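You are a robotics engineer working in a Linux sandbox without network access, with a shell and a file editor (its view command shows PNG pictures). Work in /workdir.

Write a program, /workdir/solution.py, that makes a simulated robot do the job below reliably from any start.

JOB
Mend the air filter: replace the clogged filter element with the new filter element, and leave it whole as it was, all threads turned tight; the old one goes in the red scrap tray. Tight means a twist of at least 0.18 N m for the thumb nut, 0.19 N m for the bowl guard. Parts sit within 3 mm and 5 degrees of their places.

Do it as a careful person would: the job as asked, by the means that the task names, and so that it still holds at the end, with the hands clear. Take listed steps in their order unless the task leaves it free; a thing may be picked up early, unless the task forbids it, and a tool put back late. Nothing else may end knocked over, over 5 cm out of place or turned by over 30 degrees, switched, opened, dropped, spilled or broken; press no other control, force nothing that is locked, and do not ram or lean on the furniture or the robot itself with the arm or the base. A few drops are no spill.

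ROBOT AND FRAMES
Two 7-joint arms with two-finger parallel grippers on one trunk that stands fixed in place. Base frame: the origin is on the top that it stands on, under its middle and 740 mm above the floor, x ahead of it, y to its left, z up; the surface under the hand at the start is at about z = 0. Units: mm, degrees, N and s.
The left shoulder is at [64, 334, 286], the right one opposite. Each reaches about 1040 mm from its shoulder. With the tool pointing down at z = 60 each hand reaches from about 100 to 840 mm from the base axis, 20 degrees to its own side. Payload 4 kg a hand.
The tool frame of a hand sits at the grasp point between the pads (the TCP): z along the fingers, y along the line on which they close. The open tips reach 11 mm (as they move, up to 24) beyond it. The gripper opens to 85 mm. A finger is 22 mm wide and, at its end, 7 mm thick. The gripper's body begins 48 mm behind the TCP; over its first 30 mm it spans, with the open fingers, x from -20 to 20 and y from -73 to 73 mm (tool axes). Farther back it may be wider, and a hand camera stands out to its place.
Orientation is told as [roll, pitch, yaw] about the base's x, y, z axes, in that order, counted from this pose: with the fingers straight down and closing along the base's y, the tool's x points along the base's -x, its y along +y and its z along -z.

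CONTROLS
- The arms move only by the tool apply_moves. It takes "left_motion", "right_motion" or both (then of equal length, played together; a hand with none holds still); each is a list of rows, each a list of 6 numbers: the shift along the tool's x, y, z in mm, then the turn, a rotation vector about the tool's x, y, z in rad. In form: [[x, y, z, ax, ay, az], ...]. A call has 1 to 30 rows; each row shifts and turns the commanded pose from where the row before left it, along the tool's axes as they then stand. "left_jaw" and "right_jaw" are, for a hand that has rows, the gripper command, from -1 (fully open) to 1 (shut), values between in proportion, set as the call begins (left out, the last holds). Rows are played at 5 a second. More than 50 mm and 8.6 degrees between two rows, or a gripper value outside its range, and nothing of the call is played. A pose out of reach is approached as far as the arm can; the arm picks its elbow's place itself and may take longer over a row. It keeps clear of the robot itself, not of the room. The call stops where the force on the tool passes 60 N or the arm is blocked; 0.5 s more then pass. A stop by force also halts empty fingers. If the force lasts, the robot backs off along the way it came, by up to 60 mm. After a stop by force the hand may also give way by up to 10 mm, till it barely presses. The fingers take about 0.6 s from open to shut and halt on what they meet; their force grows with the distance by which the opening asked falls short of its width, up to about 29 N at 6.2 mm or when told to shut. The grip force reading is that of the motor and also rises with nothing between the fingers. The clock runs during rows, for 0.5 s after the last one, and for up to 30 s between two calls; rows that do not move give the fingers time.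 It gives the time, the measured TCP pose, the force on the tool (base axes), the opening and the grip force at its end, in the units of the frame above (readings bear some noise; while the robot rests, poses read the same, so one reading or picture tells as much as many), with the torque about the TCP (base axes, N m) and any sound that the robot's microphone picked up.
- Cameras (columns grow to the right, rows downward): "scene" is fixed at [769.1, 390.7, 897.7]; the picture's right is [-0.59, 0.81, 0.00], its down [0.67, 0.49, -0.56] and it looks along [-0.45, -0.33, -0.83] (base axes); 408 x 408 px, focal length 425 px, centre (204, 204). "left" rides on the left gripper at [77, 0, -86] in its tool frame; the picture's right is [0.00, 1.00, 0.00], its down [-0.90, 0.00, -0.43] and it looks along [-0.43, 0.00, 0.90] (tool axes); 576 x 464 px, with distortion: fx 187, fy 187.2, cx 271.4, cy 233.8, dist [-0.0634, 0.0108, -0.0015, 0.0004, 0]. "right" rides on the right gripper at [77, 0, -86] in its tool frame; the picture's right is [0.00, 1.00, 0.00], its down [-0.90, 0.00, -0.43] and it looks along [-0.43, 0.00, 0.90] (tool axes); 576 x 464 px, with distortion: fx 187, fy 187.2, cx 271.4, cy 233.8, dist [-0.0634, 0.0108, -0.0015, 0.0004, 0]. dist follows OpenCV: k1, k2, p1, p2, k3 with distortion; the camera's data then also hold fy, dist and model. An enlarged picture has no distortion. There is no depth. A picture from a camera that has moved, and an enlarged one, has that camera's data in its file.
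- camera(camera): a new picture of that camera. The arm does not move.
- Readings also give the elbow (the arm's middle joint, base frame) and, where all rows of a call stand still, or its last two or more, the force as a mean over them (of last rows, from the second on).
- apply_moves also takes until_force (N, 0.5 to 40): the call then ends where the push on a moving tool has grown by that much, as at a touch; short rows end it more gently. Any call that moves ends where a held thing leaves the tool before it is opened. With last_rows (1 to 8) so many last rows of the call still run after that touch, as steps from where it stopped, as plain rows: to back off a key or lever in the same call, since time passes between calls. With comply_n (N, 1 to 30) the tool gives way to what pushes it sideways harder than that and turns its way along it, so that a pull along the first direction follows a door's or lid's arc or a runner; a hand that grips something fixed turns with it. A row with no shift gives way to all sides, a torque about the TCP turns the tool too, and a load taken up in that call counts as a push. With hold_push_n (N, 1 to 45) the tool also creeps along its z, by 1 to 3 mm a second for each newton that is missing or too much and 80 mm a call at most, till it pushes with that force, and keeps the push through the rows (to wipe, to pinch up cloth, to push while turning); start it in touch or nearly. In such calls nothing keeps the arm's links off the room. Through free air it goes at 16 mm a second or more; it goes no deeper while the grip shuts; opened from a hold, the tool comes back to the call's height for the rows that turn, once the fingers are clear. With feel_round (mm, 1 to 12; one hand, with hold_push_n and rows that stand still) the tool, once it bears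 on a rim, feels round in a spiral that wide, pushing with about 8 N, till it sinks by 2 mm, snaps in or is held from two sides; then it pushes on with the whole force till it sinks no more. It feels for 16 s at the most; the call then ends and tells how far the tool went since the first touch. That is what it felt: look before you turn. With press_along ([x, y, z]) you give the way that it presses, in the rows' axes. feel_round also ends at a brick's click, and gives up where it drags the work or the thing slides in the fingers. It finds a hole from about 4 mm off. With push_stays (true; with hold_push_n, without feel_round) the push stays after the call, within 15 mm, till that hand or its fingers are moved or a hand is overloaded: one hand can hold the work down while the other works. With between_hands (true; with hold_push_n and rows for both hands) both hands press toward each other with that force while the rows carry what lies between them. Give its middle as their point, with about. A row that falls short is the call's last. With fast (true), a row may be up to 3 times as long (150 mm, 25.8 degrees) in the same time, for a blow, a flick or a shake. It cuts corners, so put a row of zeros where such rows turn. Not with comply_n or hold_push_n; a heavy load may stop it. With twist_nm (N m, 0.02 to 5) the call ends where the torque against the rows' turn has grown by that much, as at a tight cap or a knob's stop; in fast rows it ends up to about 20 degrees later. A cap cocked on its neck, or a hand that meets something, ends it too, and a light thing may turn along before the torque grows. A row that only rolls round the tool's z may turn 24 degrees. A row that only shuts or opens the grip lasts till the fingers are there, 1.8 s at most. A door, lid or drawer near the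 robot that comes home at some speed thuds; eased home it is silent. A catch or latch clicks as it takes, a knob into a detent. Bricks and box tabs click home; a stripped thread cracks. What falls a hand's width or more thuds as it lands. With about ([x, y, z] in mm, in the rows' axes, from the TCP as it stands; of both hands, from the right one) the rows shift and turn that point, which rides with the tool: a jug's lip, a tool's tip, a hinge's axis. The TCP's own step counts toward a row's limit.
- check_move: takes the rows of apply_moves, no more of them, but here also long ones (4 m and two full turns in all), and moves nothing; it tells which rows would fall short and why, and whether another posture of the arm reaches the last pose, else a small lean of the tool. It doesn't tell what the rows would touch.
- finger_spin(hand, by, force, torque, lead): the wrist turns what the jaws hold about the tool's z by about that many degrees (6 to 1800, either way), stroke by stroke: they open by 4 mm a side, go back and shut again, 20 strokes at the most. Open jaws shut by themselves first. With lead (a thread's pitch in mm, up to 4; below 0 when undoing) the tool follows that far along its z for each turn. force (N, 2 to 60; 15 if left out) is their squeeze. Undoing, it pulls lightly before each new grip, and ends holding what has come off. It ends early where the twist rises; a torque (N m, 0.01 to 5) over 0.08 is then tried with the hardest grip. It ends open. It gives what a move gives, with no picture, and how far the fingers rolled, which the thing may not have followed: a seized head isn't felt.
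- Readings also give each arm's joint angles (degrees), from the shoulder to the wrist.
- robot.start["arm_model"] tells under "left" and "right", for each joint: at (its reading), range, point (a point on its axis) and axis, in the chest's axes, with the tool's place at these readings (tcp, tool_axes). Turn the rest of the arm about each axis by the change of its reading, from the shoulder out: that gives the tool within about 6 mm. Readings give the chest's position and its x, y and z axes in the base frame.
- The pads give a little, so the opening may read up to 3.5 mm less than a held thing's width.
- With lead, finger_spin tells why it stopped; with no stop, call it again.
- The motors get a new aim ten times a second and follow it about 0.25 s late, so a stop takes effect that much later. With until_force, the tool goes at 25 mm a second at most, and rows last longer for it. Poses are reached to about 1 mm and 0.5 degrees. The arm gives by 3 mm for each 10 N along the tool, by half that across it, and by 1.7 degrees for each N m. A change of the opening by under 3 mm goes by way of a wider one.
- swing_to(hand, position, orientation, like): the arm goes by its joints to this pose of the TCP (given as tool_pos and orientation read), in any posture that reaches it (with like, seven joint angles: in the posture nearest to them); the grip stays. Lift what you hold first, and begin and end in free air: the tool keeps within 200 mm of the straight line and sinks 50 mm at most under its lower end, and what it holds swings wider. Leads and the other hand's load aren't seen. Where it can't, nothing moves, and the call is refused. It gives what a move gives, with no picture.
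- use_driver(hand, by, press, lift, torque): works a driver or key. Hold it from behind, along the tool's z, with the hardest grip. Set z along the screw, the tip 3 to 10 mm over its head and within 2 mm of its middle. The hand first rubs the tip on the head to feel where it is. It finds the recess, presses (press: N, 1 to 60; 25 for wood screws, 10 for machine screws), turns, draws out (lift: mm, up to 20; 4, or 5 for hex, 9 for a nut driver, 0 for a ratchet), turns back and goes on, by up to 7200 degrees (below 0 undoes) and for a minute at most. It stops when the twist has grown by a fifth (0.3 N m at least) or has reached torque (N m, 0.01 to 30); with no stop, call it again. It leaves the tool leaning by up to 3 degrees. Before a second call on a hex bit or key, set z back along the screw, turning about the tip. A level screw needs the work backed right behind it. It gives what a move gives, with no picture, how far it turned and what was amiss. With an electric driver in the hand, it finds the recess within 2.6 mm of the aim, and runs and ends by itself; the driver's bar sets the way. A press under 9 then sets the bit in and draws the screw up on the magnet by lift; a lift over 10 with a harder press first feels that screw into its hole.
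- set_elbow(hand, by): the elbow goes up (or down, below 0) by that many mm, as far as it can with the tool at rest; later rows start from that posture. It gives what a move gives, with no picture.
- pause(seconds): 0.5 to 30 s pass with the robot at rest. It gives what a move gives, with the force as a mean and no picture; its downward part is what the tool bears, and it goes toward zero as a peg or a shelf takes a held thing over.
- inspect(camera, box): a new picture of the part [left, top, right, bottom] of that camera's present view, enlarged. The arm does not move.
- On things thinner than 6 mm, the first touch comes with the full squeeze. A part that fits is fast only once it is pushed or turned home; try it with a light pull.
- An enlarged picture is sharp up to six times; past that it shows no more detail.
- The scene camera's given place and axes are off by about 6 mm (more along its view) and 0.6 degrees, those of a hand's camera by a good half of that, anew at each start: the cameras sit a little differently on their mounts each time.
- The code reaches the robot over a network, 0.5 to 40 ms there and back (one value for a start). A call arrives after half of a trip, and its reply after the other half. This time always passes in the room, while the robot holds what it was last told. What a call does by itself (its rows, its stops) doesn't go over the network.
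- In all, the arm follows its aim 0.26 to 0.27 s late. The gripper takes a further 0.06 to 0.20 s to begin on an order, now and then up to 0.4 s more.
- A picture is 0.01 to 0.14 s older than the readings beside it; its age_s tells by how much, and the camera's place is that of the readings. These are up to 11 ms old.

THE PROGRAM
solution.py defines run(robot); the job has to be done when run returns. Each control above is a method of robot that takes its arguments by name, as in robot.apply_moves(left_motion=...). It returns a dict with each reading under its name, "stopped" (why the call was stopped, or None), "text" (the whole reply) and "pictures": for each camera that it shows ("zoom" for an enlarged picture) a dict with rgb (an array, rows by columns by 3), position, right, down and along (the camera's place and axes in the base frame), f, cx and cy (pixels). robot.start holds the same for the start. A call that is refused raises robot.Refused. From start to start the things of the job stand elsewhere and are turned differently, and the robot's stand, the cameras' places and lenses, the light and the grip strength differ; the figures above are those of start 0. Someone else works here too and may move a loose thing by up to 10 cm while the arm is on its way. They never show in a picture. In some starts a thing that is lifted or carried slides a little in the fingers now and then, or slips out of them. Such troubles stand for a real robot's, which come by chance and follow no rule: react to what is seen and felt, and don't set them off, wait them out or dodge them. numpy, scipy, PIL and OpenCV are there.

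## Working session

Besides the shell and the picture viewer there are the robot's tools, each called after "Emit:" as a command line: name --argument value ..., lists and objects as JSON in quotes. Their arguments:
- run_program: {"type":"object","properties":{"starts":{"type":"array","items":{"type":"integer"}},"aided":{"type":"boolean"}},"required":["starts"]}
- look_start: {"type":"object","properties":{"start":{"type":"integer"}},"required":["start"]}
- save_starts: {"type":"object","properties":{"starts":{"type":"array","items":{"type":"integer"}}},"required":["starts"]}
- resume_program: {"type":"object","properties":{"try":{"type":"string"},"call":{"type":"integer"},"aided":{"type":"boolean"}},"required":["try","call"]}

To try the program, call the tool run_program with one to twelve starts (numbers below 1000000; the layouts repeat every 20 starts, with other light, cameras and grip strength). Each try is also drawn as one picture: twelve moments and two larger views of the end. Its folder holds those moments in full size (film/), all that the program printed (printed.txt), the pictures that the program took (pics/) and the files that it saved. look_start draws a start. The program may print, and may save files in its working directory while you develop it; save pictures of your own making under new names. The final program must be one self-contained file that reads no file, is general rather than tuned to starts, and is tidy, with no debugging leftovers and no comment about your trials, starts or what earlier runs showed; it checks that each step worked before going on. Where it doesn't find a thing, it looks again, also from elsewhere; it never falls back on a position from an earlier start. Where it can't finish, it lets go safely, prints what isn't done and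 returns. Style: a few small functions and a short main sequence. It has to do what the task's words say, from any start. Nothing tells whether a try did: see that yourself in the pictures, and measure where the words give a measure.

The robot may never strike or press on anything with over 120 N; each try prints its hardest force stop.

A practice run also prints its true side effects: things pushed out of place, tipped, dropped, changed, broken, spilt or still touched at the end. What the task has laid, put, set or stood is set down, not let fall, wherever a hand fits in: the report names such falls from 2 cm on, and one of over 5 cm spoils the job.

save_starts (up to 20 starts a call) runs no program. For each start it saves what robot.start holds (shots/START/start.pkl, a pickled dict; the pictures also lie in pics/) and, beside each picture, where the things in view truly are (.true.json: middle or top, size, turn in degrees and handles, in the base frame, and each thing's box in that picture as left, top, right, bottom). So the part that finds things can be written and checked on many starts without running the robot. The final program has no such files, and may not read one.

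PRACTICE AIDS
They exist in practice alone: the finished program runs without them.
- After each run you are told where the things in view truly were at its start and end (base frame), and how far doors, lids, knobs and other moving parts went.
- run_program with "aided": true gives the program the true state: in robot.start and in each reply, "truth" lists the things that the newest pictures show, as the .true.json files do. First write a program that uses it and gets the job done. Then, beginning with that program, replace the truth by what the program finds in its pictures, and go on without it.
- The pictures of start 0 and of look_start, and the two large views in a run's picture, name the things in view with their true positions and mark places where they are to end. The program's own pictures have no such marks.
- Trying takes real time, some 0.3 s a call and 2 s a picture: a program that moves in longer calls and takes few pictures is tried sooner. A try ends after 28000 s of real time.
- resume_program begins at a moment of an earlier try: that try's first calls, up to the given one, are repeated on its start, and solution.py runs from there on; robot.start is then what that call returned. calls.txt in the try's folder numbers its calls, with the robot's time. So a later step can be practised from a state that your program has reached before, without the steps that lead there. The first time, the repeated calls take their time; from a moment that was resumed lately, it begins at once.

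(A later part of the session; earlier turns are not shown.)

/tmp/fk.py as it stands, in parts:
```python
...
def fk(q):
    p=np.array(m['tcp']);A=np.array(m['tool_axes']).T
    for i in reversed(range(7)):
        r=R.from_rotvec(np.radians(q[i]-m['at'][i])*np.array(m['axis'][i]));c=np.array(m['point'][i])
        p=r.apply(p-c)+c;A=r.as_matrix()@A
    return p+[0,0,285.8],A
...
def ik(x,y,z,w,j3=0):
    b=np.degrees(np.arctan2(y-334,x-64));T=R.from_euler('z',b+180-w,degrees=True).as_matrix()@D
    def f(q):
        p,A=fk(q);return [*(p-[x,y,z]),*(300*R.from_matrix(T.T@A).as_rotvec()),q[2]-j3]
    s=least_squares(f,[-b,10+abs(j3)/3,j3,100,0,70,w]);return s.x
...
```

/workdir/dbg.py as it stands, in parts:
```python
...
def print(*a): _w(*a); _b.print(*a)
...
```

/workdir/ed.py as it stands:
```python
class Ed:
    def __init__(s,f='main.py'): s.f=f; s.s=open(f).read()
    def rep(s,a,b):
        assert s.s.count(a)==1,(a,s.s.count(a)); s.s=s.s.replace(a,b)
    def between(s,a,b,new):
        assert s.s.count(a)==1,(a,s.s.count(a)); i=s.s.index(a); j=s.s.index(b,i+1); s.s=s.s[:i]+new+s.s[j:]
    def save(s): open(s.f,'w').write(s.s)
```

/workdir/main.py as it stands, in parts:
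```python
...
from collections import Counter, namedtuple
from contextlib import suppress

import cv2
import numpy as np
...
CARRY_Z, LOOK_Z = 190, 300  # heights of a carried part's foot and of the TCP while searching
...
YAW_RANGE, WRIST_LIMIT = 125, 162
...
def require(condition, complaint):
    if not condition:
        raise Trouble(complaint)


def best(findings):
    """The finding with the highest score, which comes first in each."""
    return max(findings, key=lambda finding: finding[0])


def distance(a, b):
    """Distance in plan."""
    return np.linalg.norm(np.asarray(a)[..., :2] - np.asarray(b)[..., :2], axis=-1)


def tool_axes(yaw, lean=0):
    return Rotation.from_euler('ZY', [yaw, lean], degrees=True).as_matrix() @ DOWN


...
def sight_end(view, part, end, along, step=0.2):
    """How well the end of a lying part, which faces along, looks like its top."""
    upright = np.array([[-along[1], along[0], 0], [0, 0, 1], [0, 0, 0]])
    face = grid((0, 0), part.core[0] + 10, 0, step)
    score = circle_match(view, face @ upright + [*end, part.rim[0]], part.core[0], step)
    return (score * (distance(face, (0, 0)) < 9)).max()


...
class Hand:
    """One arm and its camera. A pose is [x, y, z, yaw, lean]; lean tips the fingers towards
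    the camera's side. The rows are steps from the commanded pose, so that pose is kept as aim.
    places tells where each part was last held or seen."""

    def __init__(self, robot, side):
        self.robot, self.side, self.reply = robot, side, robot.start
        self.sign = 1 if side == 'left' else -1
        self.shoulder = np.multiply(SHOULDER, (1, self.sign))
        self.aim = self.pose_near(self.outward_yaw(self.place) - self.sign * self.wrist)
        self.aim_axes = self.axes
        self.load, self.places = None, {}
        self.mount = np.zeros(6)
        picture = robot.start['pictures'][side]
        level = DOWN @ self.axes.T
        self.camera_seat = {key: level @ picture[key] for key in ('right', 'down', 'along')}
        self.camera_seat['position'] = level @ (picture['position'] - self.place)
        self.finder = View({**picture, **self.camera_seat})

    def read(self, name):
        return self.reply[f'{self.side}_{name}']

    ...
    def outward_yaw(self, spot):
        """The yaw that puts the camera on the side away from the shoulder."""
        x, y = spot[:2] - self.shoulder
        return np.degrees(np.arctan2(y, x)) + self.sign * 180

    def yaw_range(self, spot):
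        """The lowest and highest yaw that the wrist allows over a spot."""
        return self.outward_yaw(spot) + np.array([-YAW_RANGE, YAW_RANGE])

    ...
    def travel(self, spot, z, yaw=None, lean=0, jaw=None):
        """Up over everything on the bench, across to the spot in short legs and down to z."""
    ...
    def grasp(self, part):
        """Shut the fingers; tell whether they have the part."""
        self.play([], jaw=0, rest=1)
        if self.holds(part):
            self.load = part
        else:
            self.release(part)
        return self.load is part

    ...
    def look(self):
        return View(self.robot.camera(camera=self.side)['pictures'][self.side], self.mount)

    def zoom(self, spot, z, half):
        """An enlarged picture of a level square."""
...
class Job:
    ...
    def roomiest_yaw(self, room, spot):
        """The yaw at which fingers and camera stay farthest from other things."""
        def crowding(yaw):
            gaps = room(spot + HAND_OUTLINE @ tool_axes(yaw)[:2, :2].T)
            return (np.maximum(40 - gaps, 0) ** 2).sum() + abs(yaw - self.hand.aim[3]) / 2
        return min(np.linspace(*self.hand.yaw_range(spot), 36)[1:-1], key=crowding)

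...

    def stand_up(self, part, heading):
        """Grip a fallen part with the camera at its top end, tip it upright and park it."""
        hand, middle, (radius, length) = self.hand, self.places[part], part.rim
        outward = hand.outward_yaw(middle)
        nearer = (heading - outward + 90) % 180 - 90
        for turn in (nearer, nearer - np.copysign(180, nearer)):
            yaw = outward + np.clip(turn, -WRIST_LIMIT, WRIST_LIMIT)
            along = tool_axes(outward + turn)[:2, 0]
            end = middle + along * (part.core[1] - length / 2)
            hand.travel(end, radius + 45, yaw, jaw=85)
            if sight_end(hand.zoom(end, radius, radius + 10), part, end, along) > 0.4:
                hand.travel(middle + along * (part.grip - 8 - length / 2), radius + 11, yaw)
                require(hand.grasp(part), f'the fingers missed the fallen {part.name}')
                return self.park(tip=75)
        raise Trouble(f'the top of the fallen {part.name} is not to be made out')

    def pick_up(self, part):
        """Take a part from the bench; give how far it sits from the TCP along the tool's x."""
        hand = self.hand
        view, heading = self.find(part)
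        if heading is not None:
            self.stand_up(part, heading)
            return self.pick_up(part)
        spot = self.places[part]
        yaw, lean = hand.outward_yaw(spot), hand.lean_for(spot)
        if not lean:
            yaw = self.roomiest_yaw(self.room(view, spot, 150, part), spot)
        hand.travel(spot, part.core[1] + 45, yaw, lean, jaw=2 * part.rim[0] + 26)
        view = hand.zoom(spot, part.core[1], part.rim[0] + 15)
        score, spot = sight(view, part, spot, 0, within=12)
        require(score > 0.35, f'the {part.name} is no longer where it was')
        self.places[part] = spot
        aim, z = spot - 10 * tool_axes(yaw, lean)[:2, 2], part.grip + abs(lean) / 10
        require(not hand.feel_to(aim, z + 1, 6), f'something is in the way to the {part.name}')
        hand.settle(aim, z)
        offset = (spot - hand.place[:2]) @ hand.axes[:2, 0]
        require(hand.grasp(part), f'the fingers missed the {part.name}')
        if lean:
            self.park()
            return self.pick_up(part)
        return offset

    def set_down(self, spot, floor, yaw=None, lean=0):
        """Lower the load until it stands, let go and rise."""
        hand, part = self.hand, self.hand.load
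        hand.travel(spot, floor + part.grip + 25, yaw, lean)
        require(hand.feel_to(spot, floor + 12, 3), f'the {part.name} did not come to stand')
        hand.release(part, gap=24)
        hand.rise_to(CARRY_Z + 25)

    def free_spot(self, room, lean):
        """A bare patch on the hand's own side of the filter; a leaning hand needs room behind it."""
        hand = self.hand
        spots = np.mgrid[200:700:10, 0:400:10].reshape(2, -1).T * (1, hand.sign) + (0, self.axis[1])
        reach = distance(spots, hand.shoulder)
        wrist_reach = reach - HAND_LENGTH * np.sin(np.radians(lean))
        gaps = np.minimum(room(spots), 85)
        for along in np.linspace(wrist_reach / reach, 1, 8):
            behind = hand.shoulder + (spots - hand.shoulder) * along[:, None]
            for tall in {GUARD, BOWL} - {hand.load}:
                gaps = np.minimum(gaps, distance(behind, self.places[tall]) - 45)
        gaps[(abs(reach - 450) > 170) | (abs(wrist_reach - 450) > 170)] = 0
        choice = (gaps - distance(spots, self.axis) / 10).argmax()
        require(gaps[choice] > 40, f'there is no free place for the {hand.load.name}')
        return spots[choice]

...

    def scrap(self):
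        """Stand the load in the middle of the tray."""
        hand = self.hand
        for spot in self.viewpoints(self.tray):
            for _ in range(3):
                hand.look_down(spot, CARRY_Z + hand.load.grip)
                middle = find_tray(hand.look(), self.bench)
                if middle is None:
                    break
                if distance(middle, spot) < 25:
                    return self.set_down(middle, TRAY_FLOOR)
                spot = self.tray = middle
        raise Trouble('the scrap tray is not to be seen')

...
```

```bash
cd /workdir; grep -n -B14 -A3 "Trouble: it found" runs/025_start55/log.txt | cut -c1-220 | head -80; echo; grep -n "sight_end\|fallen" runs/025_start*/log.txt | cut -c1-200
```

```text
112-77 213.2 swing_to take_off/pick_up/stand_up/travel/swing [533.1, 159.6, 215.2] [0.2, 0.2, 70.0] [20.4, 30.6, 1.3, 82.5, -0.9, 67.1, 91.1] op 84.8 
113-78 219.8 pick_up/stand_up/travel/feel_to 30 [534.1, 158.9, 73.7] e [0.7, -0.3, 0.7] [0.2, 0.2, 70.0] j7 91.7 F [0.3, -0.5, -0.6] M -0.02 el 599.3 gf 0.1 op 84.8  
114-79 inspect take_off/pick_up/stand_up/zoom real 300
115-   > sight_end ['bowl guard'] 0.5848857340830553
116-80 221.4 pick_up/stand_up/travel/rise_to 5 [531.4, 159.6, 215.0] e [-2.0, 0.4, 0.0] [0.1, 0.2, 70.0] j7 90.6 F [-0.4, 0.5, -0.4] M 0.0 el 650.2 gf 0.1 op 84.8  
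117-81 222.3 swing_to take_off/pick_up/stand_up/travel/swing [541.0, 179.7, 215.2] [0.2, 0.2, 70.0] [17.3, 30.8, 0.4, 82.1, -0.5, 67.3, 93.2] op 84.8 
118-82 230.0 pick_up/stand_up/travel/feel_to 30 [541.4, 179.7, 37.3] e [0.5, -0.2, -1.7] [0.2, 0.2, 70.0] j7 93.4 F [0.1, 0.3, -1.0] M -0.01 el 582.2 gf 0.0 op 84.8  
119-83 231.7 take_off/pick_up/stand_up/grasp 1 [541.5, 179.9, 37.7] e [0.6, 0.0, -1.3] [0.0, 0.0, 70.0] j7 93.2 F [0.01, -0.08, -0.08] M 0.0 el 584.5 gf 44.5 op 54.8  
120-84 234.0 stand_up/park/travel/rise_to 9 [540.6, 180.3, 280.7] e [-0.3, 0.4, -0.3] [0.0, 0.0, 70.0] j7 92.9 F [-0.6, -0.8, -0.6] M -0.01 el 658.2 gf 44.9 op 54.8  
121-85 245.1 swing_to pick_up/stand_up/park/travel/swing [409.5, 184.2, 281.0] [0.0, 0.0, -90.2] [23.1, 11.4, 0.8, 98.6, -0.2, 70.0, -112.0] op 54.8 
122-86 camera take_off/pick_up/stand_up/park/look real 331
123-87 247.1 swing_to stand_up/park/set_down/travel/swing [483.3, 177.7, 280.3] [0.1, 25.0, -125.5] [39.0, 19.7, 3.5, 92.9, 25.5, 69.5, -99.8] op 54.8 
124-88 250.0 swing_to stand_up/park/set_down/travel/swing [556.7, 171.1, 280.5] [-0.2, 49.8, -161.3] [76.8, 21.1, 47.3, 115.3, 54.4, 29.2, -98.4] op 54.8 
125-89 251.2 set_elbow stand_up/park/set_down/travel/swing [556.7, 171.3, 280.7] [-0.1, 49.8, -161.2] [70.3, 19.3, 38.2, 115.0, 59.3, 32.5, -102.7] op 54.8 
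126:Trouble: it found no way there; nothing moved.
127-91 251.9 recover/feel_to 1 [556.7, 171.2, 280.6] e [0.1, -0.0, -0.4] [-0.1, 49.8, -161.2] j7 -102.7 F [-0.39, -0.06, -1.05] M 0.0 el 681.4 gf 44.8 op 54.8  
128-92 253.4 set_elbow recover/park/travel/swing [556.6, 171.2, 281.0] [-0.1, 49.8, -161.2] [53.1, 17.2, 15.7, 114.5, 66.9, 39.6, -108.8] op 54.8 
129-93 257.2 swing_to recover/park/travel/swing [409.6, 184.6, 280.7] [0.1, 50.0, -89.8] [47.5, 35.1, 0.2, 83.4, 31.8, 100.8, -142.8] op 54.8 
--
162-122 337.5 swing_to take_off/pick_up/stand_up/travel/swing [595.6, 156.2, 215.0] [-0.1, -0.1, -144.9] [31.5, 39.9, 26.6, 68.8, -17.3, 75.3, -41.0] op 76.7 
163-123 344.0 pick_up/stand_up/travel/feel_to 30 [595.4, 156.3, 67.7] e [0.1, -0.0, -1.3] [-0.1, -0.1, -144.9] j7 -37.7 F [0.1, 0.1, -1.2] M 0.02 el 559.6 gf 0.0 op 84.7  
164-124 inspect take_off/pick_up/stand_up/zoom real 481
165-   > sight_end ['bowl'] 0.6964783491441385
166-125 345.8 pick_up/stand_up/travel/rise_to 5 [594.4, 157.1, 213.6] e [-0.9, 0.8, -1.4] [-0.1, -0.1, -144.9] j7 -41.6 F [-0.5, -0.1, -0.8] M -0.02 el 609.8 gf 0.0 op 84.7  
167-126 347.2 swing_to take_off/pick_up/stand_up/travel/swing [570.2, 139.1, 215.3] [-0.1, 0.0, -144.9] [25.2, 36.0, 8.8, 73.0, -5.4, 71.5, -51.5] op 84.7 
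168-127 355.0 pick_up/stand_up/travel/feel_to 30 [569.3, 139.2, 34.1] e [-0.6, 0.7, -0.9] [-0.2, -0.1, -144.9] j7 -49.6 F [-1.0, 0.8, 1.3] M 0.0 el 558.8 gf 0.0 op 84.7  
169-128 356.6 take_off/pick_up/stand_up/grasp 1 [569.3, 139.2, 35.4] e [-0.6, 0.7, 0.4] [-0.1, -0.1, -144.9] j7 -49.7 F [-0.01, -0.14, 0.33] M 0.04 el 561.8 gf 44.5 op 47.2  
170-129 358.9 stand_up/park/travel/rise_to 8 [570.0, 140.0, 271.0] e [0.1, 1.5, 1.0] [-0.1, -0.1, -144.9] j7 -51.7 F [1.0, 0.2, 0.3] M 0.0 el 629.7 gf 44.5 op 47.2  
171-130 362.7 swing_to pick_up/stand_up/park/travel/swing [409.4, 184.9, 270.6] [0.1, -0.1, -90.1] [24.7, 11.8, 3.0, 100.2, -0.7, 68.0, -111.5] op 47.2 
172-131 camera take_off/pick_up/stand_up/park/look real 508
173-132 364.8 swing_to stand_up/park/set_down/travel/swing [470.2, 150.6, 269.5] [0.0, 24.9, -128.7] [41.6, 20.3, 1.7, 94.1, 26.3, 68.5, -101.7] op 47.2 
174-133 367.7 swing_to stand_up/park/set_down/travel/swing [529.9, 117.6, 270.3] [-0.3, 49.9, -166.9] [80.3, 21.1, 42.2, 116.3, 58.7, 31.1, -104.4] op 47.2 
175-134 368.8 set_elbow stand_up/park/set_down/travel/swing [530.1, 117.7, 270.2] [-0.2, 49.8, -166.8] [73.3, 19.6, 32.6, 116.1, 63.0, 34.5, -108.1] op 47.2 
176:Trouble: it found no way there; nothing moved.
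177-136 369.6 recover/feel_to 1 [530.0, 117.6, 270.1] e [0.1, -0.3, 0.1] [-0.3, 49.8, -166.9] j7 -108.1 F [0.05, 0.06, -0.56] M 0.02 el 681.9 gf 44.3 op 47.2  
178-137 370.4 set_elbow recover/park/travel/swing [530.0, 117.6, 270.1] [-0.3, 49.8, -166.9] [73.3, 19.6, 32.6, 116.1, 63.0, 34.5, -108.1] op 47.2 
179-138 374.4 swing_to recover/park/travel/swing [409.8, 184.6, 269.6] [0.1, 49.8, -90.0] [49.5, 35.7, 3.6, 84.5, 30.5, 98.4, -142.1] op 47.2 
--
264-196 508.6 swing_to take_off/pick_up/stand_up/travel/swing [583.4, 128.0, 214.4] [0.2, 0.0, 90.2] [34.1, 39.5, 25.6, 69.2, -16.7, 74.9, 80.5] op 59.0 
265-197 515.4 pick_up/stand_up/travel/feel_to 30 [582.4, 128.1, 59.0] e [-1.0, -0.0, -1.0] [0.3, 0.0, 90.3] j7 84.0 F [-0.5, -0.4, -0.2] M -0.04 el 555.3 gf 0.1 op 84.8  
266-198 inspect take_off/pick_up/stand_up/zoom real 820
267-   > sight_end ['new element'] 0.7313905849644962
268-199 517.2 pick_up/stand_up/travel/rise_to 6 [583.4, 127.7, 215.6] e [-0.0, -0.4, 0.6] [0.1, 0.0, 90.0] j7 80.7 F [0.9, -0.1, -0.5] M 0.0 el 609.1 gf 0.1 op 84.8  
269-200 518.0 swing_to take_off/pick_up/stand_up/travel/swing [583.6, 136.2, 215.3] [0.0, 0.1, 89.9] [32.2, 38.7, 23.1, 70.1, -14.9, 74.1, 80.5] op 84.8 
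270-201 526.1 pick_up/stand_up/travel/feel_to 30 [582.9, 136.5, 25.4] e [-0.5, 0.4, -0.6] [0.1, 0.0, 89.9] j7 84.3 F [-0.5, 0.2, -0.2] M -0.02 el 544.2 gf 0.1 op 84.8  
271-202 527.4 take_off/pick_up/stand_up/grasp 1 [583.6, 136.3, 26.7] e [0.2, 0.2, 0.7] [0.1, 0.0, 89.8] j7 84.3 F [0.09, 0.07, 0.02] M -0.03 el 543.0 gf 44.8 op 29.0  
272-203 529.4 stand_up/park/travel/rise_to 7 [583.6, 137.4, 230.0] e [0.2, 1.3, 0.0] [0.1, 0.0, 89.8] j7 80.2 F [-0.2, 0.5, -0.5] M -0.02 el 613.1 gf 45.1 op 29.0  
273-204 539.7 swing_to pick_up/stand_up/park/travel/swing [409.7, 184.5, 229.7] [-0.1, -0.1, -89.8] [23.4, 14.5, 1.4, 104.9, -0.6, 60.8, -112.0] op 29.0 
274-205 camera take_off/pick_up/stand_up/park/look real 887
275-206 541.9 swing_to stand_up/park/set_down/travel/swing [469.9, 150.8, 230.2] [-0.1, 25.2, -128.4] [45.6, 22.9, 7.0, 98.3, 25.7, 61.9, -103.6] op 29.0 
276-207 545.2 swing_to stand_up/park/set_down/travel/swing [529.5, 117.5, 229.7] [0.3, 50.2, -166.8] [94.0, 35.9, 67.1, 120.6, 31.0, 11.8, -83.5] op 29.0 
277-208 547.8 set_elbow stand_up/park/set_down/travel/swing [530.0, 118.0, 230.0] [0.4, 50.1, -166.7] [70.7, 24.0, 30.2, 119.8, 74.0, 30.6, -122.5] op 29.0 
278:Trouble: it found no way there; nothing moved.
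279-210 548.6 recover/feel_to 1 [529.9, 118.0, 229.8] e [-0.0, 0.1, -0.2] [0.3, 50.1, -166.7] j7 -122.5 F [0.54, 0.16, -0.18] M -0.04 el 667.7 gf 45.0 op 29.0  
280-211 550.1 set_elbow recover/park/travel/swing [530.0, 118.1, 230.1] [0.4, 50.1, -166.7] [53.1, 22.4, 6.9, 119.2, 79.8, 39.9, -126.4] op 29.0 
281-212 553.6 swing_to recover/park/travel/swing [409.7, 184.4, 229.9] [0.0, 50.0, -89.8] [55.2, 39.1, 13.0, 87.3, 26.3, 91.5, -140.9] op 29.0 

runs/025_start25/log.txt:87:   > pick_out_fallen ['bowl guard'] [0.92, [592.3, -293.98], 170]
runs/025_start25/log.txt:91:   > sight_end ['bowl guard'] 0.07206460352410972
runs/025_start25/log.txt:96:   > sight_end ['bowl guard'] 0.3603424928346649
runs/025_start25/log.txt:97:Trouble: the top of the fallen bowl guard is not to be made out.
runs/025_start25/log.txt:102:   > pick_out_fallen ['bowl guard'] [0.92, [591.77, -293.94], 170]
runs/025_start25/log.txt:106:   > sight_end ['bowl guard'] 0.06607134437994808
runs/025_start25/log.txt:111:   > sight_end ['bowl guard'] 0.3724763298013144
runs/025_start25/log.txt:112:Trouble: the top of the fallen bowl guard is not to be made out.
runs/025_start25/log.txt:135:   > pick_out_fallen ['bowl'] [0.94, [497.72, -276.06], 65]
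runs/025_start25/log.txt:139:   > sight_end ['bowl'] 0.15456008878358846
runs/025_start25/log.txt:144:   > sight_end ['bowl'] 0.7398154708774691
runs/025_start25/log.txt:168:   > pick_out_fallen ['bowl'] [0.93, [387.04, -193.09], 90]
runs/025_start25/log.txt:172:   > sight_end ['bowl'] 0.2509376627298782
runs/025_start25/log.txt:177:   > sight_end ['bowl'] 0.705247615307554
runs/025_start25/log.txt:227:   > pick_out_fallen ['new element'] [0.99, [478.8, -267.95], 60]
runs/025_start25/log.txt:231:   > sight_end ['new element'] 0.7224518817208172
runs/025_start25/log.txt:252:   > pick_out_fallen ['new element'] [0.99, [245.72, -89.71], 165]
runs/025_start25/log.txt:256:   > sight_end ['new element'] 0.8211165221968563
runs/025_start27/log.txt:96:   > pick_out_fallen ['bowl guard'] [0.92, [582.9, 195.26], 60]
runs/025_start27/log.txt:100:   > sight_end ['bowl guard'] 0.55554326937195
runs/025_start27/log.txt:128:   > pick_out_fallen ['bowl guard'] [0.94, [642.73, 291.19], 0]
runs/025_start27/log.txt:132:   > sight_end ['bowl guard'] 0.49127193590357154
runs/025_start27/log.txt:179:   > pick_out_fallen ['bowl'] [0.95, [453.61, 288.06], 15]
runs/025_start27/log.txt:183:   > sight_end ['bowl'] 0.6878701717383731
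runs/025_start27/log.txt:210:   > pick_out_fallen ['bowl'] [0.98, [608.94, 345.6], 0]
runs/025_start27/log.txt:214:   > sight_end ['bowl'] 0.698256356536211
runs/025_start27/log.txt:265:   > pick_out_fallen ['new element'] [0.98, [577.68, 118.89], 75]
runs/025_start27/log.txt:269:   > sight_end ['new element'] 0.792742304227374
runs/025_start27/log.txt:294:   > pick_out_fallen ['new element'] [0.48, [572.98, 417.26], 0]
runs/025_start27/log.txt:298:   > pick_out_fallen ['new element'] [0.47, [627.95, 417.96], 0]
runs/025_start27/log.txt:302:   > pick_out_fallen ['new element'] [0.29, [411.5, 121.2], 0]
runs/025_start27/log.txt:307:   > pick_out_fallen ['new element'] [0.41, [391.74, -122.99], 170]
runs/025_start27/log.txt:312:   > pick_out_fallen ['new element'] [0.58, [778.49, 422.78], 85]
runs/025_start27/log.txt:318:   > pick_out_fallen ['new element'] [0.74, [243.83, -103.73], 70]
runs/025_start27/log.txt:322:   > pick_out_fallen ['new element'] [0.75, [246.94, -108.23], 80]
runs/025_start30/log.txt:88:   > pick_out_fallen ['bowl guard'] [0.92, [480.57, -287.25], 55]
runs/025_start30/log.txt:92:   > sight_end ['bowl guard'] 0.10840465235514399
runs/025_start30/log.txt:97:   > sight_end ['bowl guard'] 0.625034889532406
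runs/025_start30/log.txt:124:   > pick_out_fallen ['bowl guard'] [0.92, [506.86, -237.71], 135]
runs/025_start30/log.txt:128:   > sight_end ['bowl guard'] 0.689156495910733
runs/025_start30/log.txt:210:   > pick_out_fallen ['new element'] [0.99, [630.11, -291.02], 40]
runs/025_start30/log.txt:214:   > sight_end ['new element'] 0.7918026643475067
runs/025_start30/log.txt:242:   > pick_out_fallen ['new element'] [0.99, [573.33, -321.88], 0]
runs/025_start30/log.txt:246:   > pick_out_fallen ['new element'] [1.0, [572.19, -321.74], 0]
runs/025_start30/log.txt:250:   > sight_end ['new element'] 0.7046714555237972
runs/025_start55/log.txt:82:   > pick_out_fallen ['bowl guard'] [0.72, [550.29, 206.26], 70]
runs/025_start55/log.txt:86:   > sight_end ['bowl guard'] 0.09885757405273385
runs/025_start55/log.txt:91:   > sight_end ['bowl guard'] 0.5753639295883852
runs/025_start55/log.txt:102:   > pick_out_fallen ['bowl guard'] [0.9, [551.74, 211.24], 70]
runs/025_start55/log.txt:106:   > pick_out_fallen ['bowl guard'] [0.9, [551.41, 208.79], 70]
runs/025_start55/log.txt:110:   > sight_end ['bowl guard'] 0.09283682197100923
runs/025_start55/log.txt:115:   > sight_end ['bowl guard'] 0.5848857340830553
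runs/025_start55/log.txt:161:   > pick_out_fallen ['bowl'] [0.9, [548.24, 123.33], 35]
runs/025_start55/log.txt:165:   > sight_end ['bowl'] 0.6964783491441385
runs/025_start55/log.txt:192:   > pick_out_fallen ['bowl'] [0.61, [457.36, 329.11], 30]
runs/025_start55/log.txt:196:   > pick_out_fallen ['bowl'] [0.61, [456.49, 322.35], 40]
runs/025_start55/log.txt:200:   > pick_out_fallen ['bowl'] [0.61, [453.54, 309.57], 40]
runs/025_start55/log.txt:205:   > pick_out_fallen ['bowl'] [0.54, [889.01, 422.34], 0]
runs/025_start55/log.txt:210:   > pick_out_fallen ['bowl'] [0.31, [467.67, 101.51], 90]
runs/025_start55/log.txt:214:   > pick_out_fallen ['bowl'] [0.59, [458.24, 89.57], 95]
runs/025_start55/log.txt:218:   > pick_out_fallen ['bowl'] [0.52, [481.83, 207.53], 70]
runs/025_start55/log.txt:223:   > pick_out_fallen ['bowl'] [0.27, [732.85, 185.43], 135]
runs/025_start55/log.txt:228:   > pick_out_fallen ['bowl'] [0.59, [59.58, 314.68], 130]
runs/025_start55/log.txt:232:   > pick_out_fallen ['bowl'] [0.37, [152.5, -124.2], 65]
runs/025_start55/log.txt:263:   > pick_out_fallen ['new element'] [0.97, [583.41, 148.37], 90]
runs/025_start55/log.txt:267:   > sight_end ['new element'] 0.7313905849644962
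runs/025_start55/log.txt:293:   > pick_out_fallen ['new element'] [0.51, [496.79, 418.99], 0]
runs/025_start55/log.txt:297:   > pick_out_fallen ['new element'] [0.66, [619.15, 390.45], 0]
runs/025_start55/log.txt:301:   > pick_out_fallen ['new element'] [0.55, [685.01, 425.43], 5]
runs/025_start55/log.txt:306:   > pick_out_fallen ['new element'] [0.73, [488.05, 347.6], 10]
runs/025_start55/log.txt:310:   > pick_out_fallen ['new element'] [0.68, [358.11, 353.74], 50]
runs/025_start55/log.txt:314:   > pick_out_fallen ['new element'] [0.57, [472.07, 423.2], 0]
runs/025_start55/log.txt:319:   > pick_out_fallen ['new element'] [0.15, [391.71, -123.8], 165]
runs/025_start55/log.txt:324:   > pick_out_fallen ['new element'] [0.41, [662.82, 408.82], 0]
runs/025_start55/log.txt:330:   > pick_out_fallen ['new element'] [0.85, [440.51, 117.55], 90]
runs/025_start55/log.txt:334:   > pick_out_fallen ['new element'] [0.78, [482.42, 226.88], 70]
runs/025_start55/log.txt:338:   > pick_out_fallen ['new element'] [0.66, [360.5, 365.96], 35]
runs/025_start55/log.txt:343:   > pick_out_fallen ['new element'] [0.41, [745.48, 192.84], 90]
runs/025_start55/log.txt:348:   > pick_out_fallen ['new element'] [0.59, [212.78, 417.33], 90]
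runs/025_start55/log.txt:352:   > pick_out_fallen ['new element'] [0.49, [147.0, -123.7], 85]
```

```bash
cd /workdir; ls runs/025_start25 runs/025_start25/pics | head -80; grep -n "refus\|no way" runs/025_start55/calls.txt | head; tail -30 runs/025_start55/calls.txt | cut -c1-260
```

```text
runs/025_start25:
calls.txt
film
film.png
log.txt
pics
printed.txt
solution.py

runs/025_start25/pics:
000_left.json
000_left.png
000_right.json
000_right.png
000_scene.json
000_scene.png
006_zoom.json
006_zoom.png
010_zoom.json
010_zoom.png
015_zoom.json
015_zoom.png
020_zoom.json
020_zoom.png
022_zoom.json
022_zoom.png
064_right.json
064_right.png
079_zoom.json
079_zoom.png
083_zoom.json
083_zoom.png
088_zoom.json
088_zoom.png
092_zoom.json
092_zoom.png
095_zoom.json
095_zoom.png
101_zoom.json
101_zoom.png
112_right.json
112_right.png
123_zoom.json
123_zoom.png
127_zoom.json
127_zoom.png
132_zoom.json
132_zoom.png
140_right.json
140_right.png
148_right.json
148_right.png
155_zoom.json
155_zoom.png
159_zoom.json
159_zoom.png
163_zoom.json
163_zoom.png
171_right.json
171_right.png
180_right.json
180_right.png
187_zoom.json
187_zoom.png
190_zoom.json
190_zoom.png
200_right.json
200_right.png
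211_zoom.json
211_zoom.png
214_zoom.json
214_zoom.png
222_right.json
222_right.png
225_right.json
225_right.png
234_zoom.json
234_zoom.png
238_zoom.json
238_zoom.png
221 584.6 s swing_to
222 586.1 s swing_to
223 586.1 s inspect
224 588.8 s swing_to
225 588.8 s inspect
226 591.2 s swing_to
227 591.2 s inspect
228 594.2 s swing_to
229 596.2 s swing_to
230 596.2 s inspect
231 598.2 s swing_to
232 599.8 s swing_to
233 599.8 s inspect
234 602.9 s swing_to
235 604.5 s swing_to
236 606.0 s swing_to
237 606.0 s inspect
238 608.4 s swing_to
239 608.4 s inspect
240 610.7 s swing_to
241 610.7 s inspect
242 613.3 s swing_to
243 615.6 s swing_to
244 615.6 s inspect
245 619.0 s swing_to
246 620.9 s swing_to
247 620.9 s inspect
248 623.7 s swing_to
249 623.7 s inspect
250 625.0 s apply_moves
```

```bash
cd /workdir; cat > /tmp/ik2.py <<'E'
import sys; sys.path.insert(0,'/tmp')
from fk import *
def ik2(x,y,z,yaw,lean,q0):
    T=R.from_euler('ZY',[yaw,lean],degrees=True).as_matrix()@D
    def f(q):
        p,A=fk(q);return [*(p-[x,y,z]),*(300*R.from_matrix(T.T@A).as_rotvec()),q[2]]
    s=least_squares(f,q0);return s.x,s.cost
for yaw,L in ((90,80),(110,80),(120,80),(270,-30),(250,-30)):
  for x,y in ((350,200),(350,330),(450,200),(450,330),(550,200),(550,330),(650,200),(650,300)):
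    b=np.degrees(np.arctan2(y-334,x-64)); q=ik(x,y,280,b+180-yaw)
    for l in np.linspace(0,L,9)[1:]: q,c=ik2(x,y,280,yaw,l,q)
    q1=q
    for z in (200,120,35): q,c2=ik2(x,y,z,yaw,L,q)
    print(yaw,(x,y),q1.round(),round(c),q.round(),round(c2))
E
python3 /tmp/ik2.py
```

```text
90 (350, 200) [-31.  35.   0. 127. -57.  90. 164.] 0 [-31.  75.  -0. 118. -61.  74. 191.] 0
90 (350, 330) [-47.  40.  -0. 111. -44. 101. 160.] 0 [-47.  74.  -0. 103. -43.  82. 178.] 0
90 (450, 200) [-24.  40.   0. 110. -64.  93. 153.] 0 [-24.  74.   0. 102. -65.  82. 176.] 0
90 (450, 330) [-38.  46.  -0.  96. -53. 104. 150.] 0 [-38.  76.   0.  88. -51.  90. 167.] 0
90 (550, 200) [-20.  48.   0.  91. -69.  95. 141.] 0 [-20.  77.  -0.  83. -68.  87. 161.] 0
90 (550, 330) [-32.  53.   0.  77. -61. 107. 138.] 0 [-32.  80.   0.  69. -57.  97. 154.] 0
90 (650, 200) [-17.  58.   0.  67. -72.  98. 127.] 0 [-17.  83.  -0.  58. -71.  92. 143.] 0
90 (650, 300) [-25.  62.  -0.  56. -69. 107. 123.] 0 [-25.  88.   0.  45. -65. 101. 138.] 0
110 (350, 200) [-40.  31.  -0. 144. -69.  82. 175.] 0 [-40.  81.   0. 132. -78.  71. 213.] 0
110 (350, 330) [-57.  35.  -0. 126. -52.  92. 165.] 0 [-57.  75.  -0. 117. -55.  73. 190.] 0
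110 (450, 200) [-29.  34.  -0. 129. -79.  83. 163.] 0 [-29.  75.   0. 120. -84.  78. 195.] 0
110 (450, 330) [-45.  39.  -0. 115. -63.  92. 156.] 0 [-45.  74.   0. 106. -65.  80. 180.] 0
110 (550, 200) [-22.  39.   0. 112. -83.  82. 152.] 0 [-22.  74.   0. 104. -87.  80. 178.] 0
110 (550, 330) [-37.  44.   0.  99. -71.  92. 145.] 0 [-37.  75.   0.  91. -71.  84. 167.] 0
110 (650, 200) [-18.  47.   0.  93. -85.  81. 139.] 0 [-18.  76.   0.  85. -89.  80. 161.] 0
110 (650, 300) [-28.  50.   0.  84. -77.  89. 135.] 0 [-28.  78.  -0.  76. -79.  84. 154.] 0
120 (350, 200) [-45.  31.   0. 154. -76.  79. 184.] 0 [-45.  87.   0. 139. -87.  73. 228.] 0
120 (350, 330) [-63.  33.   0. 134. -56.  87. 169.] 0 [-63.  77.  -0. 124. -62.  69. 199.] 0
120 (450, 200) [-30.  32.   0. 139. -89.  80. 170.] 0 [-30.  78.  -0. 128. -95.  81. 207.] 0
120 (450, 330) [-48.  36.   0. 124. -70.  87. 161.] 0 [-48.  74.  -0. 115. -74.  77. 189.] 0
120 (550, 200) [-22.  36.  -0. 122. -94.  78. 158.] 0 [-22.  74.   0. 113. -99.  81. 188.] 0
120 (550, 330) [-38.  40.  -0. 110. -78.  85. 151.] 0 [-38.  74.  -0. 102. -81.  81. 176.] 0
120 (650, 200) [-17.  43.  -0. 104. -95.  75. 146.] 0 [ -17.   74.   -0.   96. -101.   78.  171.] 0
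120 (650, 300) [-28.  46.   0.  96. -85.  81. 141.] 0 [-28.  76.  -0.  88. -89.  80. 163.] 0
270 (350, 200) [ -5.   3.   0. 118. -33.  67. -70.] 0 [ -5.  38.   0. 136. -76.  31. -11.] 0
270 (350, 330) [-28.   8.  -0. 112. -27.  77. -52.] 0 [-28.  39.   0. 129. -48.  37. -17.] 0
270 (450, 200) [ -4.  15.   0. 102. -32.  68. -72.] 0 [ -4.  42.   0. 118. -57.  37. -35.] 0
270 (450, 330) [-22.  19.   0.  97. -28.  78. -59.] 0 [-22.  44.   0. 112. -42.  44. -33.] 0
270 (550, 200) [ -3.  28.  -0.  83. -31.  74. -77.] 0 [ -3.  49.  -0.  98. -45.  45. -52.] 0
270 (550, 330) [-18.  31.  -0.  78. -29.  83. -66.] 0 [-18.  50.   0.  93. -37.  53. -46.] 0
270 (650, 200) [ -3.  42.   0.  58. -30.  83. -83.] 0 [ -3.  58.  -0.  74. -37.  56. -64.] 0
270 (650, 300) [-12.  44.  -0.  54. -29.  89. -76.] 0 [-12.  59.   0.  71. -34.  62. -59.] 0
250 (350, 200) [ -3.   9.  -0. 110. -28.  75. -56.] 0 [ -3.  40.  -0. 127. -50.  37. -21.] 0
250 (350, 330) [-23.  13.   0. 105. -22.  84. -40.] 0 [-23.  41.  -0. 121. -32.  44. -19.] 0
250 (450, 200) [ -2.  22.   0.  92. -28.  79. -59.] 0 [ -2.  45.  -0. 107. -39.  47. -36.] 0
250 (450, 330) [-18.  25.   0.  88. -23.  87. -46.] 0 [-18.  47.  -0. 103. -29.  54. -29.] 0
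250 (550, 200) [ -2.  35.  -0.  71. -28.  87. -64.] 0 [ -2.  53.   0.  86. -33.  58. -46.] 0
250 (550, 330) [-15.  37.  -0.  66. -24.  95. -53.] 0 [-15.  55.   0.  81. -27.  65. -39.] 0
250 (650, 200) [ -1.  51.  -0.  39. -28. 100. -71.] 0 [ -1.  64.  -0.  59. -29.  72. -56.] 0
250 (650, 300) [-10.  54.  -0.  34. -27. 107. -64.] 0 [-10.  65.  -0.  55. -26.  77. -50.] 0
```

View /workdir/runs/025_start55/film.png

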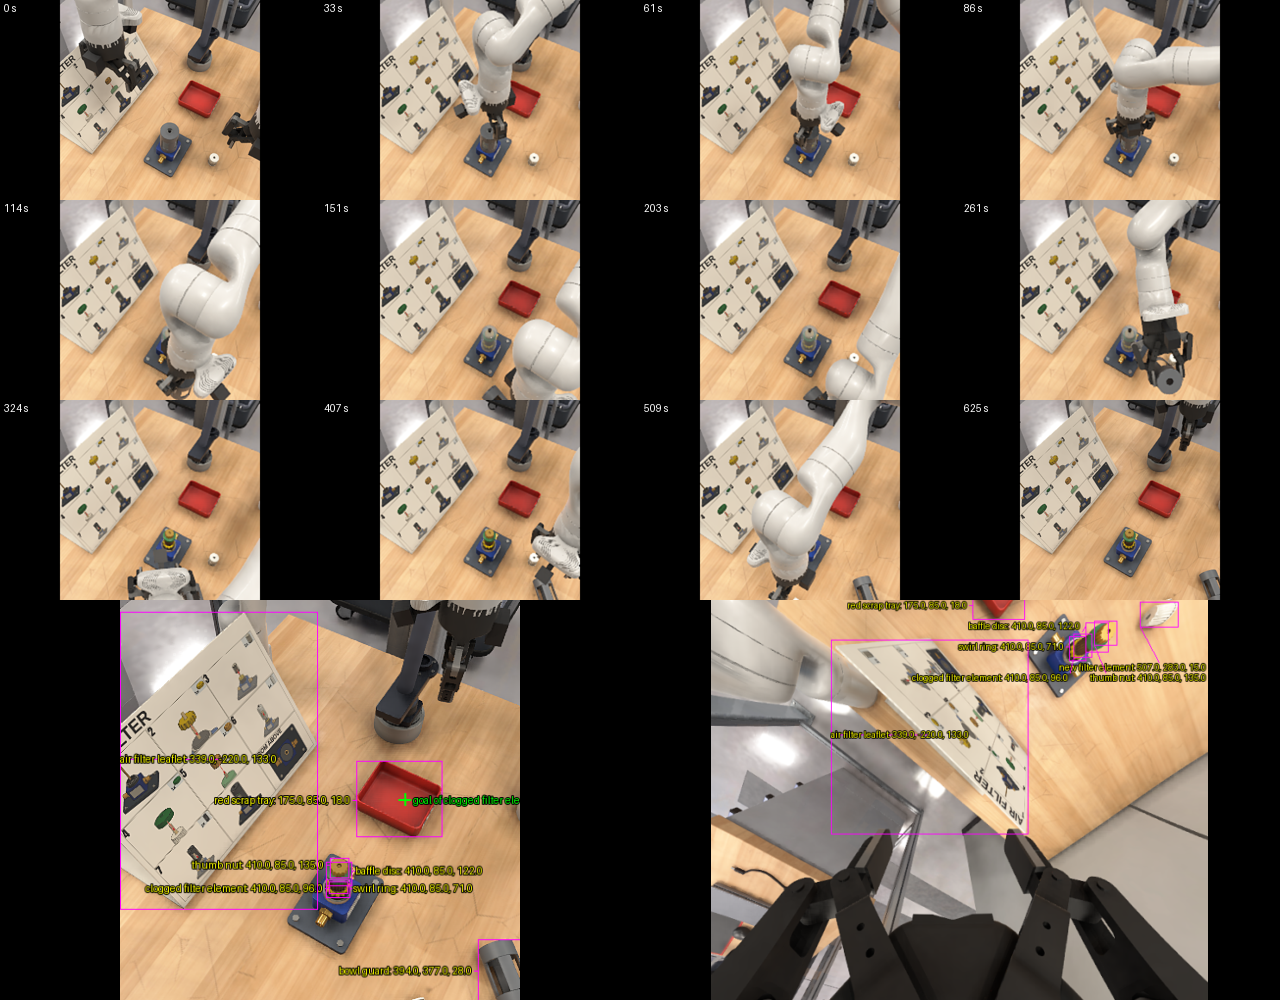

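```bash
cd /workdir; cp main.py old/main_v4.py; cat > /tmp/e1.py <<'E'
import sys; sys.path.insert(0,'/workdir')
from ed import Ed
e=Ed()
e.between('    def stand_up(self, part, heading):','    def pick_up(self, part):','''    def stand_up(self, part, heading):
        """Grip a fallen part with the camera at its top end, tip it upright and park it."""
        hand, middle, (radius, length) = self.hand, self.places[part], part.rim
        outward = hand.outward_yaw(middle)

        def look_at_end(facing):
            along = tool_axes(facing)[:2, 0]
            end = middle + along * (part.core[1] - length / 2)
            yaw = outward + np.clip((facing - outward + 180) % 360 - 180, -WRIST_LIMIT, WRIST_LIMIT)
            hand.travel(end, radius + 45, yaw, jaw=85)
            return sight_end(hand.zoom(end, radius, radius + 10), part, end, along), along, yaw

        score, along, yaw = best(map(look_at_end, (heading, heading + 180)))
        require(score > 0.25, f'the top of the fallen {part.name} is not to be made out')
        hand.travel(middle + along * (part.grip - 8 - length / 2), radius + 11, yaw)
        require(hand.grasp(part), f'the fingers missed the fallen {part.name}')
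        hand.standing_lean = 75
        self.park()

''')
e.between('    def free_spot(self, room, lean):','    def scrap(self):','''    def free_spot(self, room):
        """A bare patch on the hand's own side of the filter. A leaning hand lies towards the
        bench's edge, so it needs room there, and its wrist allows that only far from the robot."""
        hand = self.hand
        spots = np.mgrid[200:700:10, 0:400:10].reshape(2, -1).T * (1, hand.sign) + (0, self.axis[1])
        gaps, reach = np.minimum(room(spots), 85), distance(spots, hand.shoulder)
        gaps[(reach < 280) | (reach > 620)] = 0
        if hand.standing_lean:
            gaps[reach < 480] = 0
            for other, back in product(self.places.keys() - {hand.load}, (60, 120, 180)):
                behind = spots + (0, hand.sign * back)
                gaps = np.minimum(gaps, distance(behind, self.places[other]) - 60)
        choice = (gaps - distance(spots, self.axis) / 10).argmax()
        require(gaps[choice] > 40, f'there is no free place for the {hand.load.name}')
        return spots[choice]

    def park(self):
        """Stand the load on the bench."""
        hand, lean = self.hand, self.hand.standing_lean
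        lookout, height = self.axis + [0, hand.sign * 100], CARRY_Z + hand.load.grip
        hand.travel(lookout, height, np.clip(hand.sign * 270, *hand.yaw_range(lookout)))
        room = self.room(hand.look(), lookout, 360, hand.load)
        spot = self.free_spot(room)
        yaw = hand.sign * (180 - 90 * np.sign(lean)) if lean else self.roomiest_yaw(room, spot)
        hand.travel(spot, height, yaw)
        self.set_down(spot, 0, lean)

''')
e.rep('''    def set_down(self, spot, floor, yaw=None, lean=0):''','''    def set_down(self, spot, floor, lean=0):''')
e.rep('''hand.travel(spot, floor + part.grip + 25, yaw, lean)''','''hand.travel(spot, floor + part.grip + 25, lean=lean)''')
e.rep('''from contextlib import suppress
''','''from contextlib import suppress
from itertools import product
''')
e.rep('''    places tells where each part was last held or seen."""''','''    The load stands upright at standing_lean; places tells where parts were last held or seen."""''')
e.rep('''        self.load, self.places = None, {}''','''        self.load, self.standing_lean, self.places = None, 0, {}''')
e.rep('''            self.load = part
        else:''','''            self.load, self.standing_lean = part, round(self.aim[4] / 2) * 2
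        else:''')
e.save()
E
python3 /tmp/e1.py; cat main.py lay.py dbg.py > solution.py; python3 -c "import ast;ast.parse(open('solution.py').read())"
```

```text
(no output)
```

```bash
cd /workdir; cat > /tmp/e1.py <<'E'
import sys; sys.path.insert(0,'/workdir')
from ed import Ed
e=Ed()
e.rep('round(self.aim[4] / 2) * 2','standing_lean')
e.rep('def grasp(self, part):','def grasp(self, part, standing_lean=0):')
e.rep('''        require(hand.grasp(part), f'the fingers missed the fallen {part.name}')
        hand.standing_lean = 75
''','''        require(hand.grasp(part, standing_lean=75), f'the fingers missed the fallen {part.name}')
''')
e.rep('''        require(hand.grasp(part), f'the fingers missed the {part.name}')''','''        require(hand.grasp(part, lean), f'the fingers missed the {part.name}')''')
e.save()
E
python3 /tmp/e1.py; cat main.py lay.py dbg.py > solution.py; python3 -c "import ast;ast.parse(open('solution.py').read())"
```

```text
(no output)
```

Emit:
run_program --starts '[25,27,30,55]'

```text
start 25: the program ran to its end; ended at 519 s after 174 calls; force stops 0; side effects: none; picture: runs/026_start25/film.png
truly, at the start (base frame, mm): swirl ring middle [390.0, -85.0, 71.0], turned 0.0 degrees; new filter element middle [272.0, -11.0, 20.0], turned -74.0 degrees; clear filter bowl middle [390.0, -85.0, 112.0], turned 0.0 degrees; bowl guard middle [390.0, -85.0, 103.0], turned 0.0 degrees; clogged filter element middle [390.0, -85.0, 96.0], turned 0.0 degrees; scrap top [625.0, -85.0, 4.0], turned 0.0 degrees; air filter leaflet middle [506.0, 203.0, 133.0], turned 10.0 degrees; red scrap tray middle [625.0, -85.0, 18.0], turned 0.0 degrees
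truly, at the end (base frame, mm): swirl ring middle [390.0, -85.0, 71.0], turned 0.0 degrees; new filter element middle [404.0, -186.0, 15.0], turned 90.0 degrees; baffle disc middle [390.0, -85.0, 122.0], turned 0.0 degrees; clear filter bowl middle [538.0, -289.0, 24.0], turned -37.0 degrees; thumb nut middle [390.0, -85.0, 135.0], turned 0.0 degrees; bowl guard middle [460.0, -225.0, 52.0], turned 62.0 degrees; clogged filter element middle [390.0, -85.0, 96.0], turned 0.0 degrees; scrap top [625.0, -85.0, 4.0], turned 0.0 degrees; red scrap tray middle [625.0, -85.0, 18.0], turned 0.0 degrees; air filter leaflet middle [506.0, 203.0, 133.0], turned 10.0 degrees
staged bowl guard [ 576. -288.] -18 45
staged bowl [ 546. -280.] -135 45
Trouble: something is in the way.
Trouble: something is in the way.
FAILED bowl
staged new element [ 527. -258.] 42 50
Trouble: something is in the way.
Trouble: something is in the way.
FAILED new element

start 27: the program ran to its end; ended at 635 s after 249 calls; force stops 0; side effects: none; picture: runs/026_start27/film.png
truly, at the start (base frame, mm): swirl ring middle [410.0, 85.0, 71.0], turned 180.0 degrees; new filter element middle [502.0, -1.0, 20.0], turned -58.0 degrees; clear filter bowl middle [410.0, 85.0, 112.0], turned 180.0 degrees; bowl guard middle [410.0, 85.0, 103.0], turned 180.0 degrees; clogged filter element middle [410.0, 85.0, 96.0], turned 180.0 degrees; scrap top [175.0, 85.0, 4.0], turned 180.0 degrees; air filter leaflet middle [427.0, -215.0, 133.0], turned 171.0 degrees; red scrap tray middle [175.0, 85.0, 18.0], turned 180.0 degrees
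truly, at the end (base frame, mm): swirl ring middle [410.0, 85.0, 71.0], turned 180.0 degrees; new filter element middle [579.0, 84.0, 20.0], turned -143.0 degrees; baffle disc middle [410.0, 85.0, 122.0], turned 180.0 degrees; clear filter bowl middle [349.0, 224.0, 52.0], turned 92.0 degrees; thumb nut middle [410.0, 85.0, 135.0], turned 180.0 degrees; bowl guard middle [480.0, 223.0, 52.0], turned -169.0 degrees; clogged filter element middle [410.0, 85.0, 96.0], turned 180.0 degrees; scrap top [175.0, 85.0, 4.0], turned 180.0 degrees; air filter leaflet middle [427.0, -215.0, 133.0], turned 171.0 degrees
staging it found no way there; nothing moved
staged bowl guard [587. 198.] 77 -42
staged bowl [621. 288.] 128 -42
staged new element [609. 289.] 91 50

start 30: the program ran to its end; ended at 691 s after 245 calls; force stops 0; side effects: none; picture: runs/026_start30/film.png
truly, at the start (base frame, mm): swirl ring middle [390.0, -85.0, 71.0], turned 0.0 degrees; new filter element middle [247.0, -148.0, 20.0], turned -114.0 degrees; clear filter bowl middle [390.0, -85.0, 112.0], turned 0.0 degrees; bowl guard middle [390.0, -85.0, 103.0], turned 0.0 degrees; clogged filter element middle [390.0, -85.0, 96.0], turned 0.0 degrees; scrap top [625.0, -85.0, 4.0], turned 0.0 degrees; air filter leaflet middle [473.0, 140.0, 133.0], turned 8.0 degrees
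truly, at the end (base frame, mm): swirl ring middle [390.0, -85.0, 71.0], turned 0.0 degrees; new filter element middle [231.0, -95.0, 20.0], turned -134.0 degrees; baffle disc middle [390.0, -85.0, 122.0], turned 0.0 degrees; clear filter bowl middle [330.0, -225.0, 52.0], turned -106.0 degrees; thumb nut middle [390.0, -85.0, 135.0], turned 0.0 degrees; bowl guard middle [469.0, -224.0, 52.0], turned -131.0 degrees; clogged filter element middle [390.0, -85.0, 96.0], turned 0.0 degrees; scrap top [625.0, -85.0, 4.0], turned 0.0 degrees; air filter leaflet middle [473.0, 140.0, 133.0], turned 8.0 degrees; red scrap tray middle [625.0, -85.0, 18.0], turned 0.0 degrees
staged bowl guard [ 475. -299.] -129 -42
staged bowl [ 598. -252.] 86 45
staged new element [ 601. -247.] 43 50

start 55: the program crashed; ended at 489 s after 170 calls; force stops 0; side effects: none; picture: runs/026_start55/film.png
truly, at the start (base frame, mm): swirl ring middle [410.0, 85.0, 71.0], turned 180.0 degrees; new filter element middle [368.0, 230.0, 20.0], turned 76.0 degrees; clear filter bowl middle [410.0, 85.0, 112.0], turned 180.0 degrees; bowl guard middle [410.0, 85.0, 103.0], turned 180.0 degrees; clogged filter element middle [410.0, 85.0, 96.0], turned 180.0 degrees; scrap top [175.0, 85.0, 4.0], turned 180.0 degrees; air filter leaflet middle [339.0, -220.0, 133.0], turned 178.0 degrees
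truly, at the end (base frame, mm): swirl ring middle [410.0, 85.0, 71.0], turned 180.0 degrees; new filter element middle [729.0, 192.0, 15.0], turned 8.0 degrees; baffle disc middle [410.0, 85.0, 122.0], turned 180.0 degrees; clear filter bowl middle [480.0, 224.0, 52.0], turned -176.0 degrees; thumb nut middle [410.0, 85.0, 135.0], turned 180.0 degrees; bowl guard middle [570.0, 95.0, 52.0], turned -58.0 degrees; clogged filter element middle [410.0, 85.0, 96.0], turned 180.0 degrees; scrap top [175.0, 85.0, 4.0], turned 180.0 degrees; red scrap tray middle [175.0, 85.0, 18.0], turned 180.0 degrees; air filter leaflet middle [339.0, -220.0, 133.0], turned 178.0 degrees
staged bowl guard [553. 192.] 90 45
staging the bowl slipped out of the fingers
staged bowl [619. 270.] -42 45
Traceback (most recent call last):
  File "solution.py", line 851, in run
    def run(robot): _run(_Proxy(robot))
                    ~~~~^^^^^^^^^^^^^^^
  File "solution.py", line 814, in run
    topple(job, rng)
    ~~~~~~^^^^^^^^^^
  File "solution.py", line 789, in topple
    hand.travel(lookout, CARRY_Z + part.grip, np.clip(hand.sign * 270, *hand.yaw_range(lookout)))
    ~~~~~~~~~~~^^^^^^^^^^^^^^^^^^^^^^^^^^^^^^^^^^^^^^^^^^^^^^^^^^^^^^^^^^^^^^^^^^^^^^^^^^^^^^^^^^
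  File "solution.py", line 363, in travel
    self.swing(pose)
    ~~~~~~~~~~^^^^^^
  File "solution.py", line 350, in swing
    self.take_stock(self.outward_yaw(self.place) - self.sign * self.wrist, {})
    ~~~~~~~~~~~~~~~^^^^^^^^^^^^^^^^^^^^^^^^^^^^^^^^^^^^^^^^^^^^^^^^^^^^^^^^^^^
  File "solution.py", line 327, in take_stock
    raise Trouble(f'the {name} slipped out of the fingers')
<run_path>.Trouble: the new element slipped out of the fingers
```

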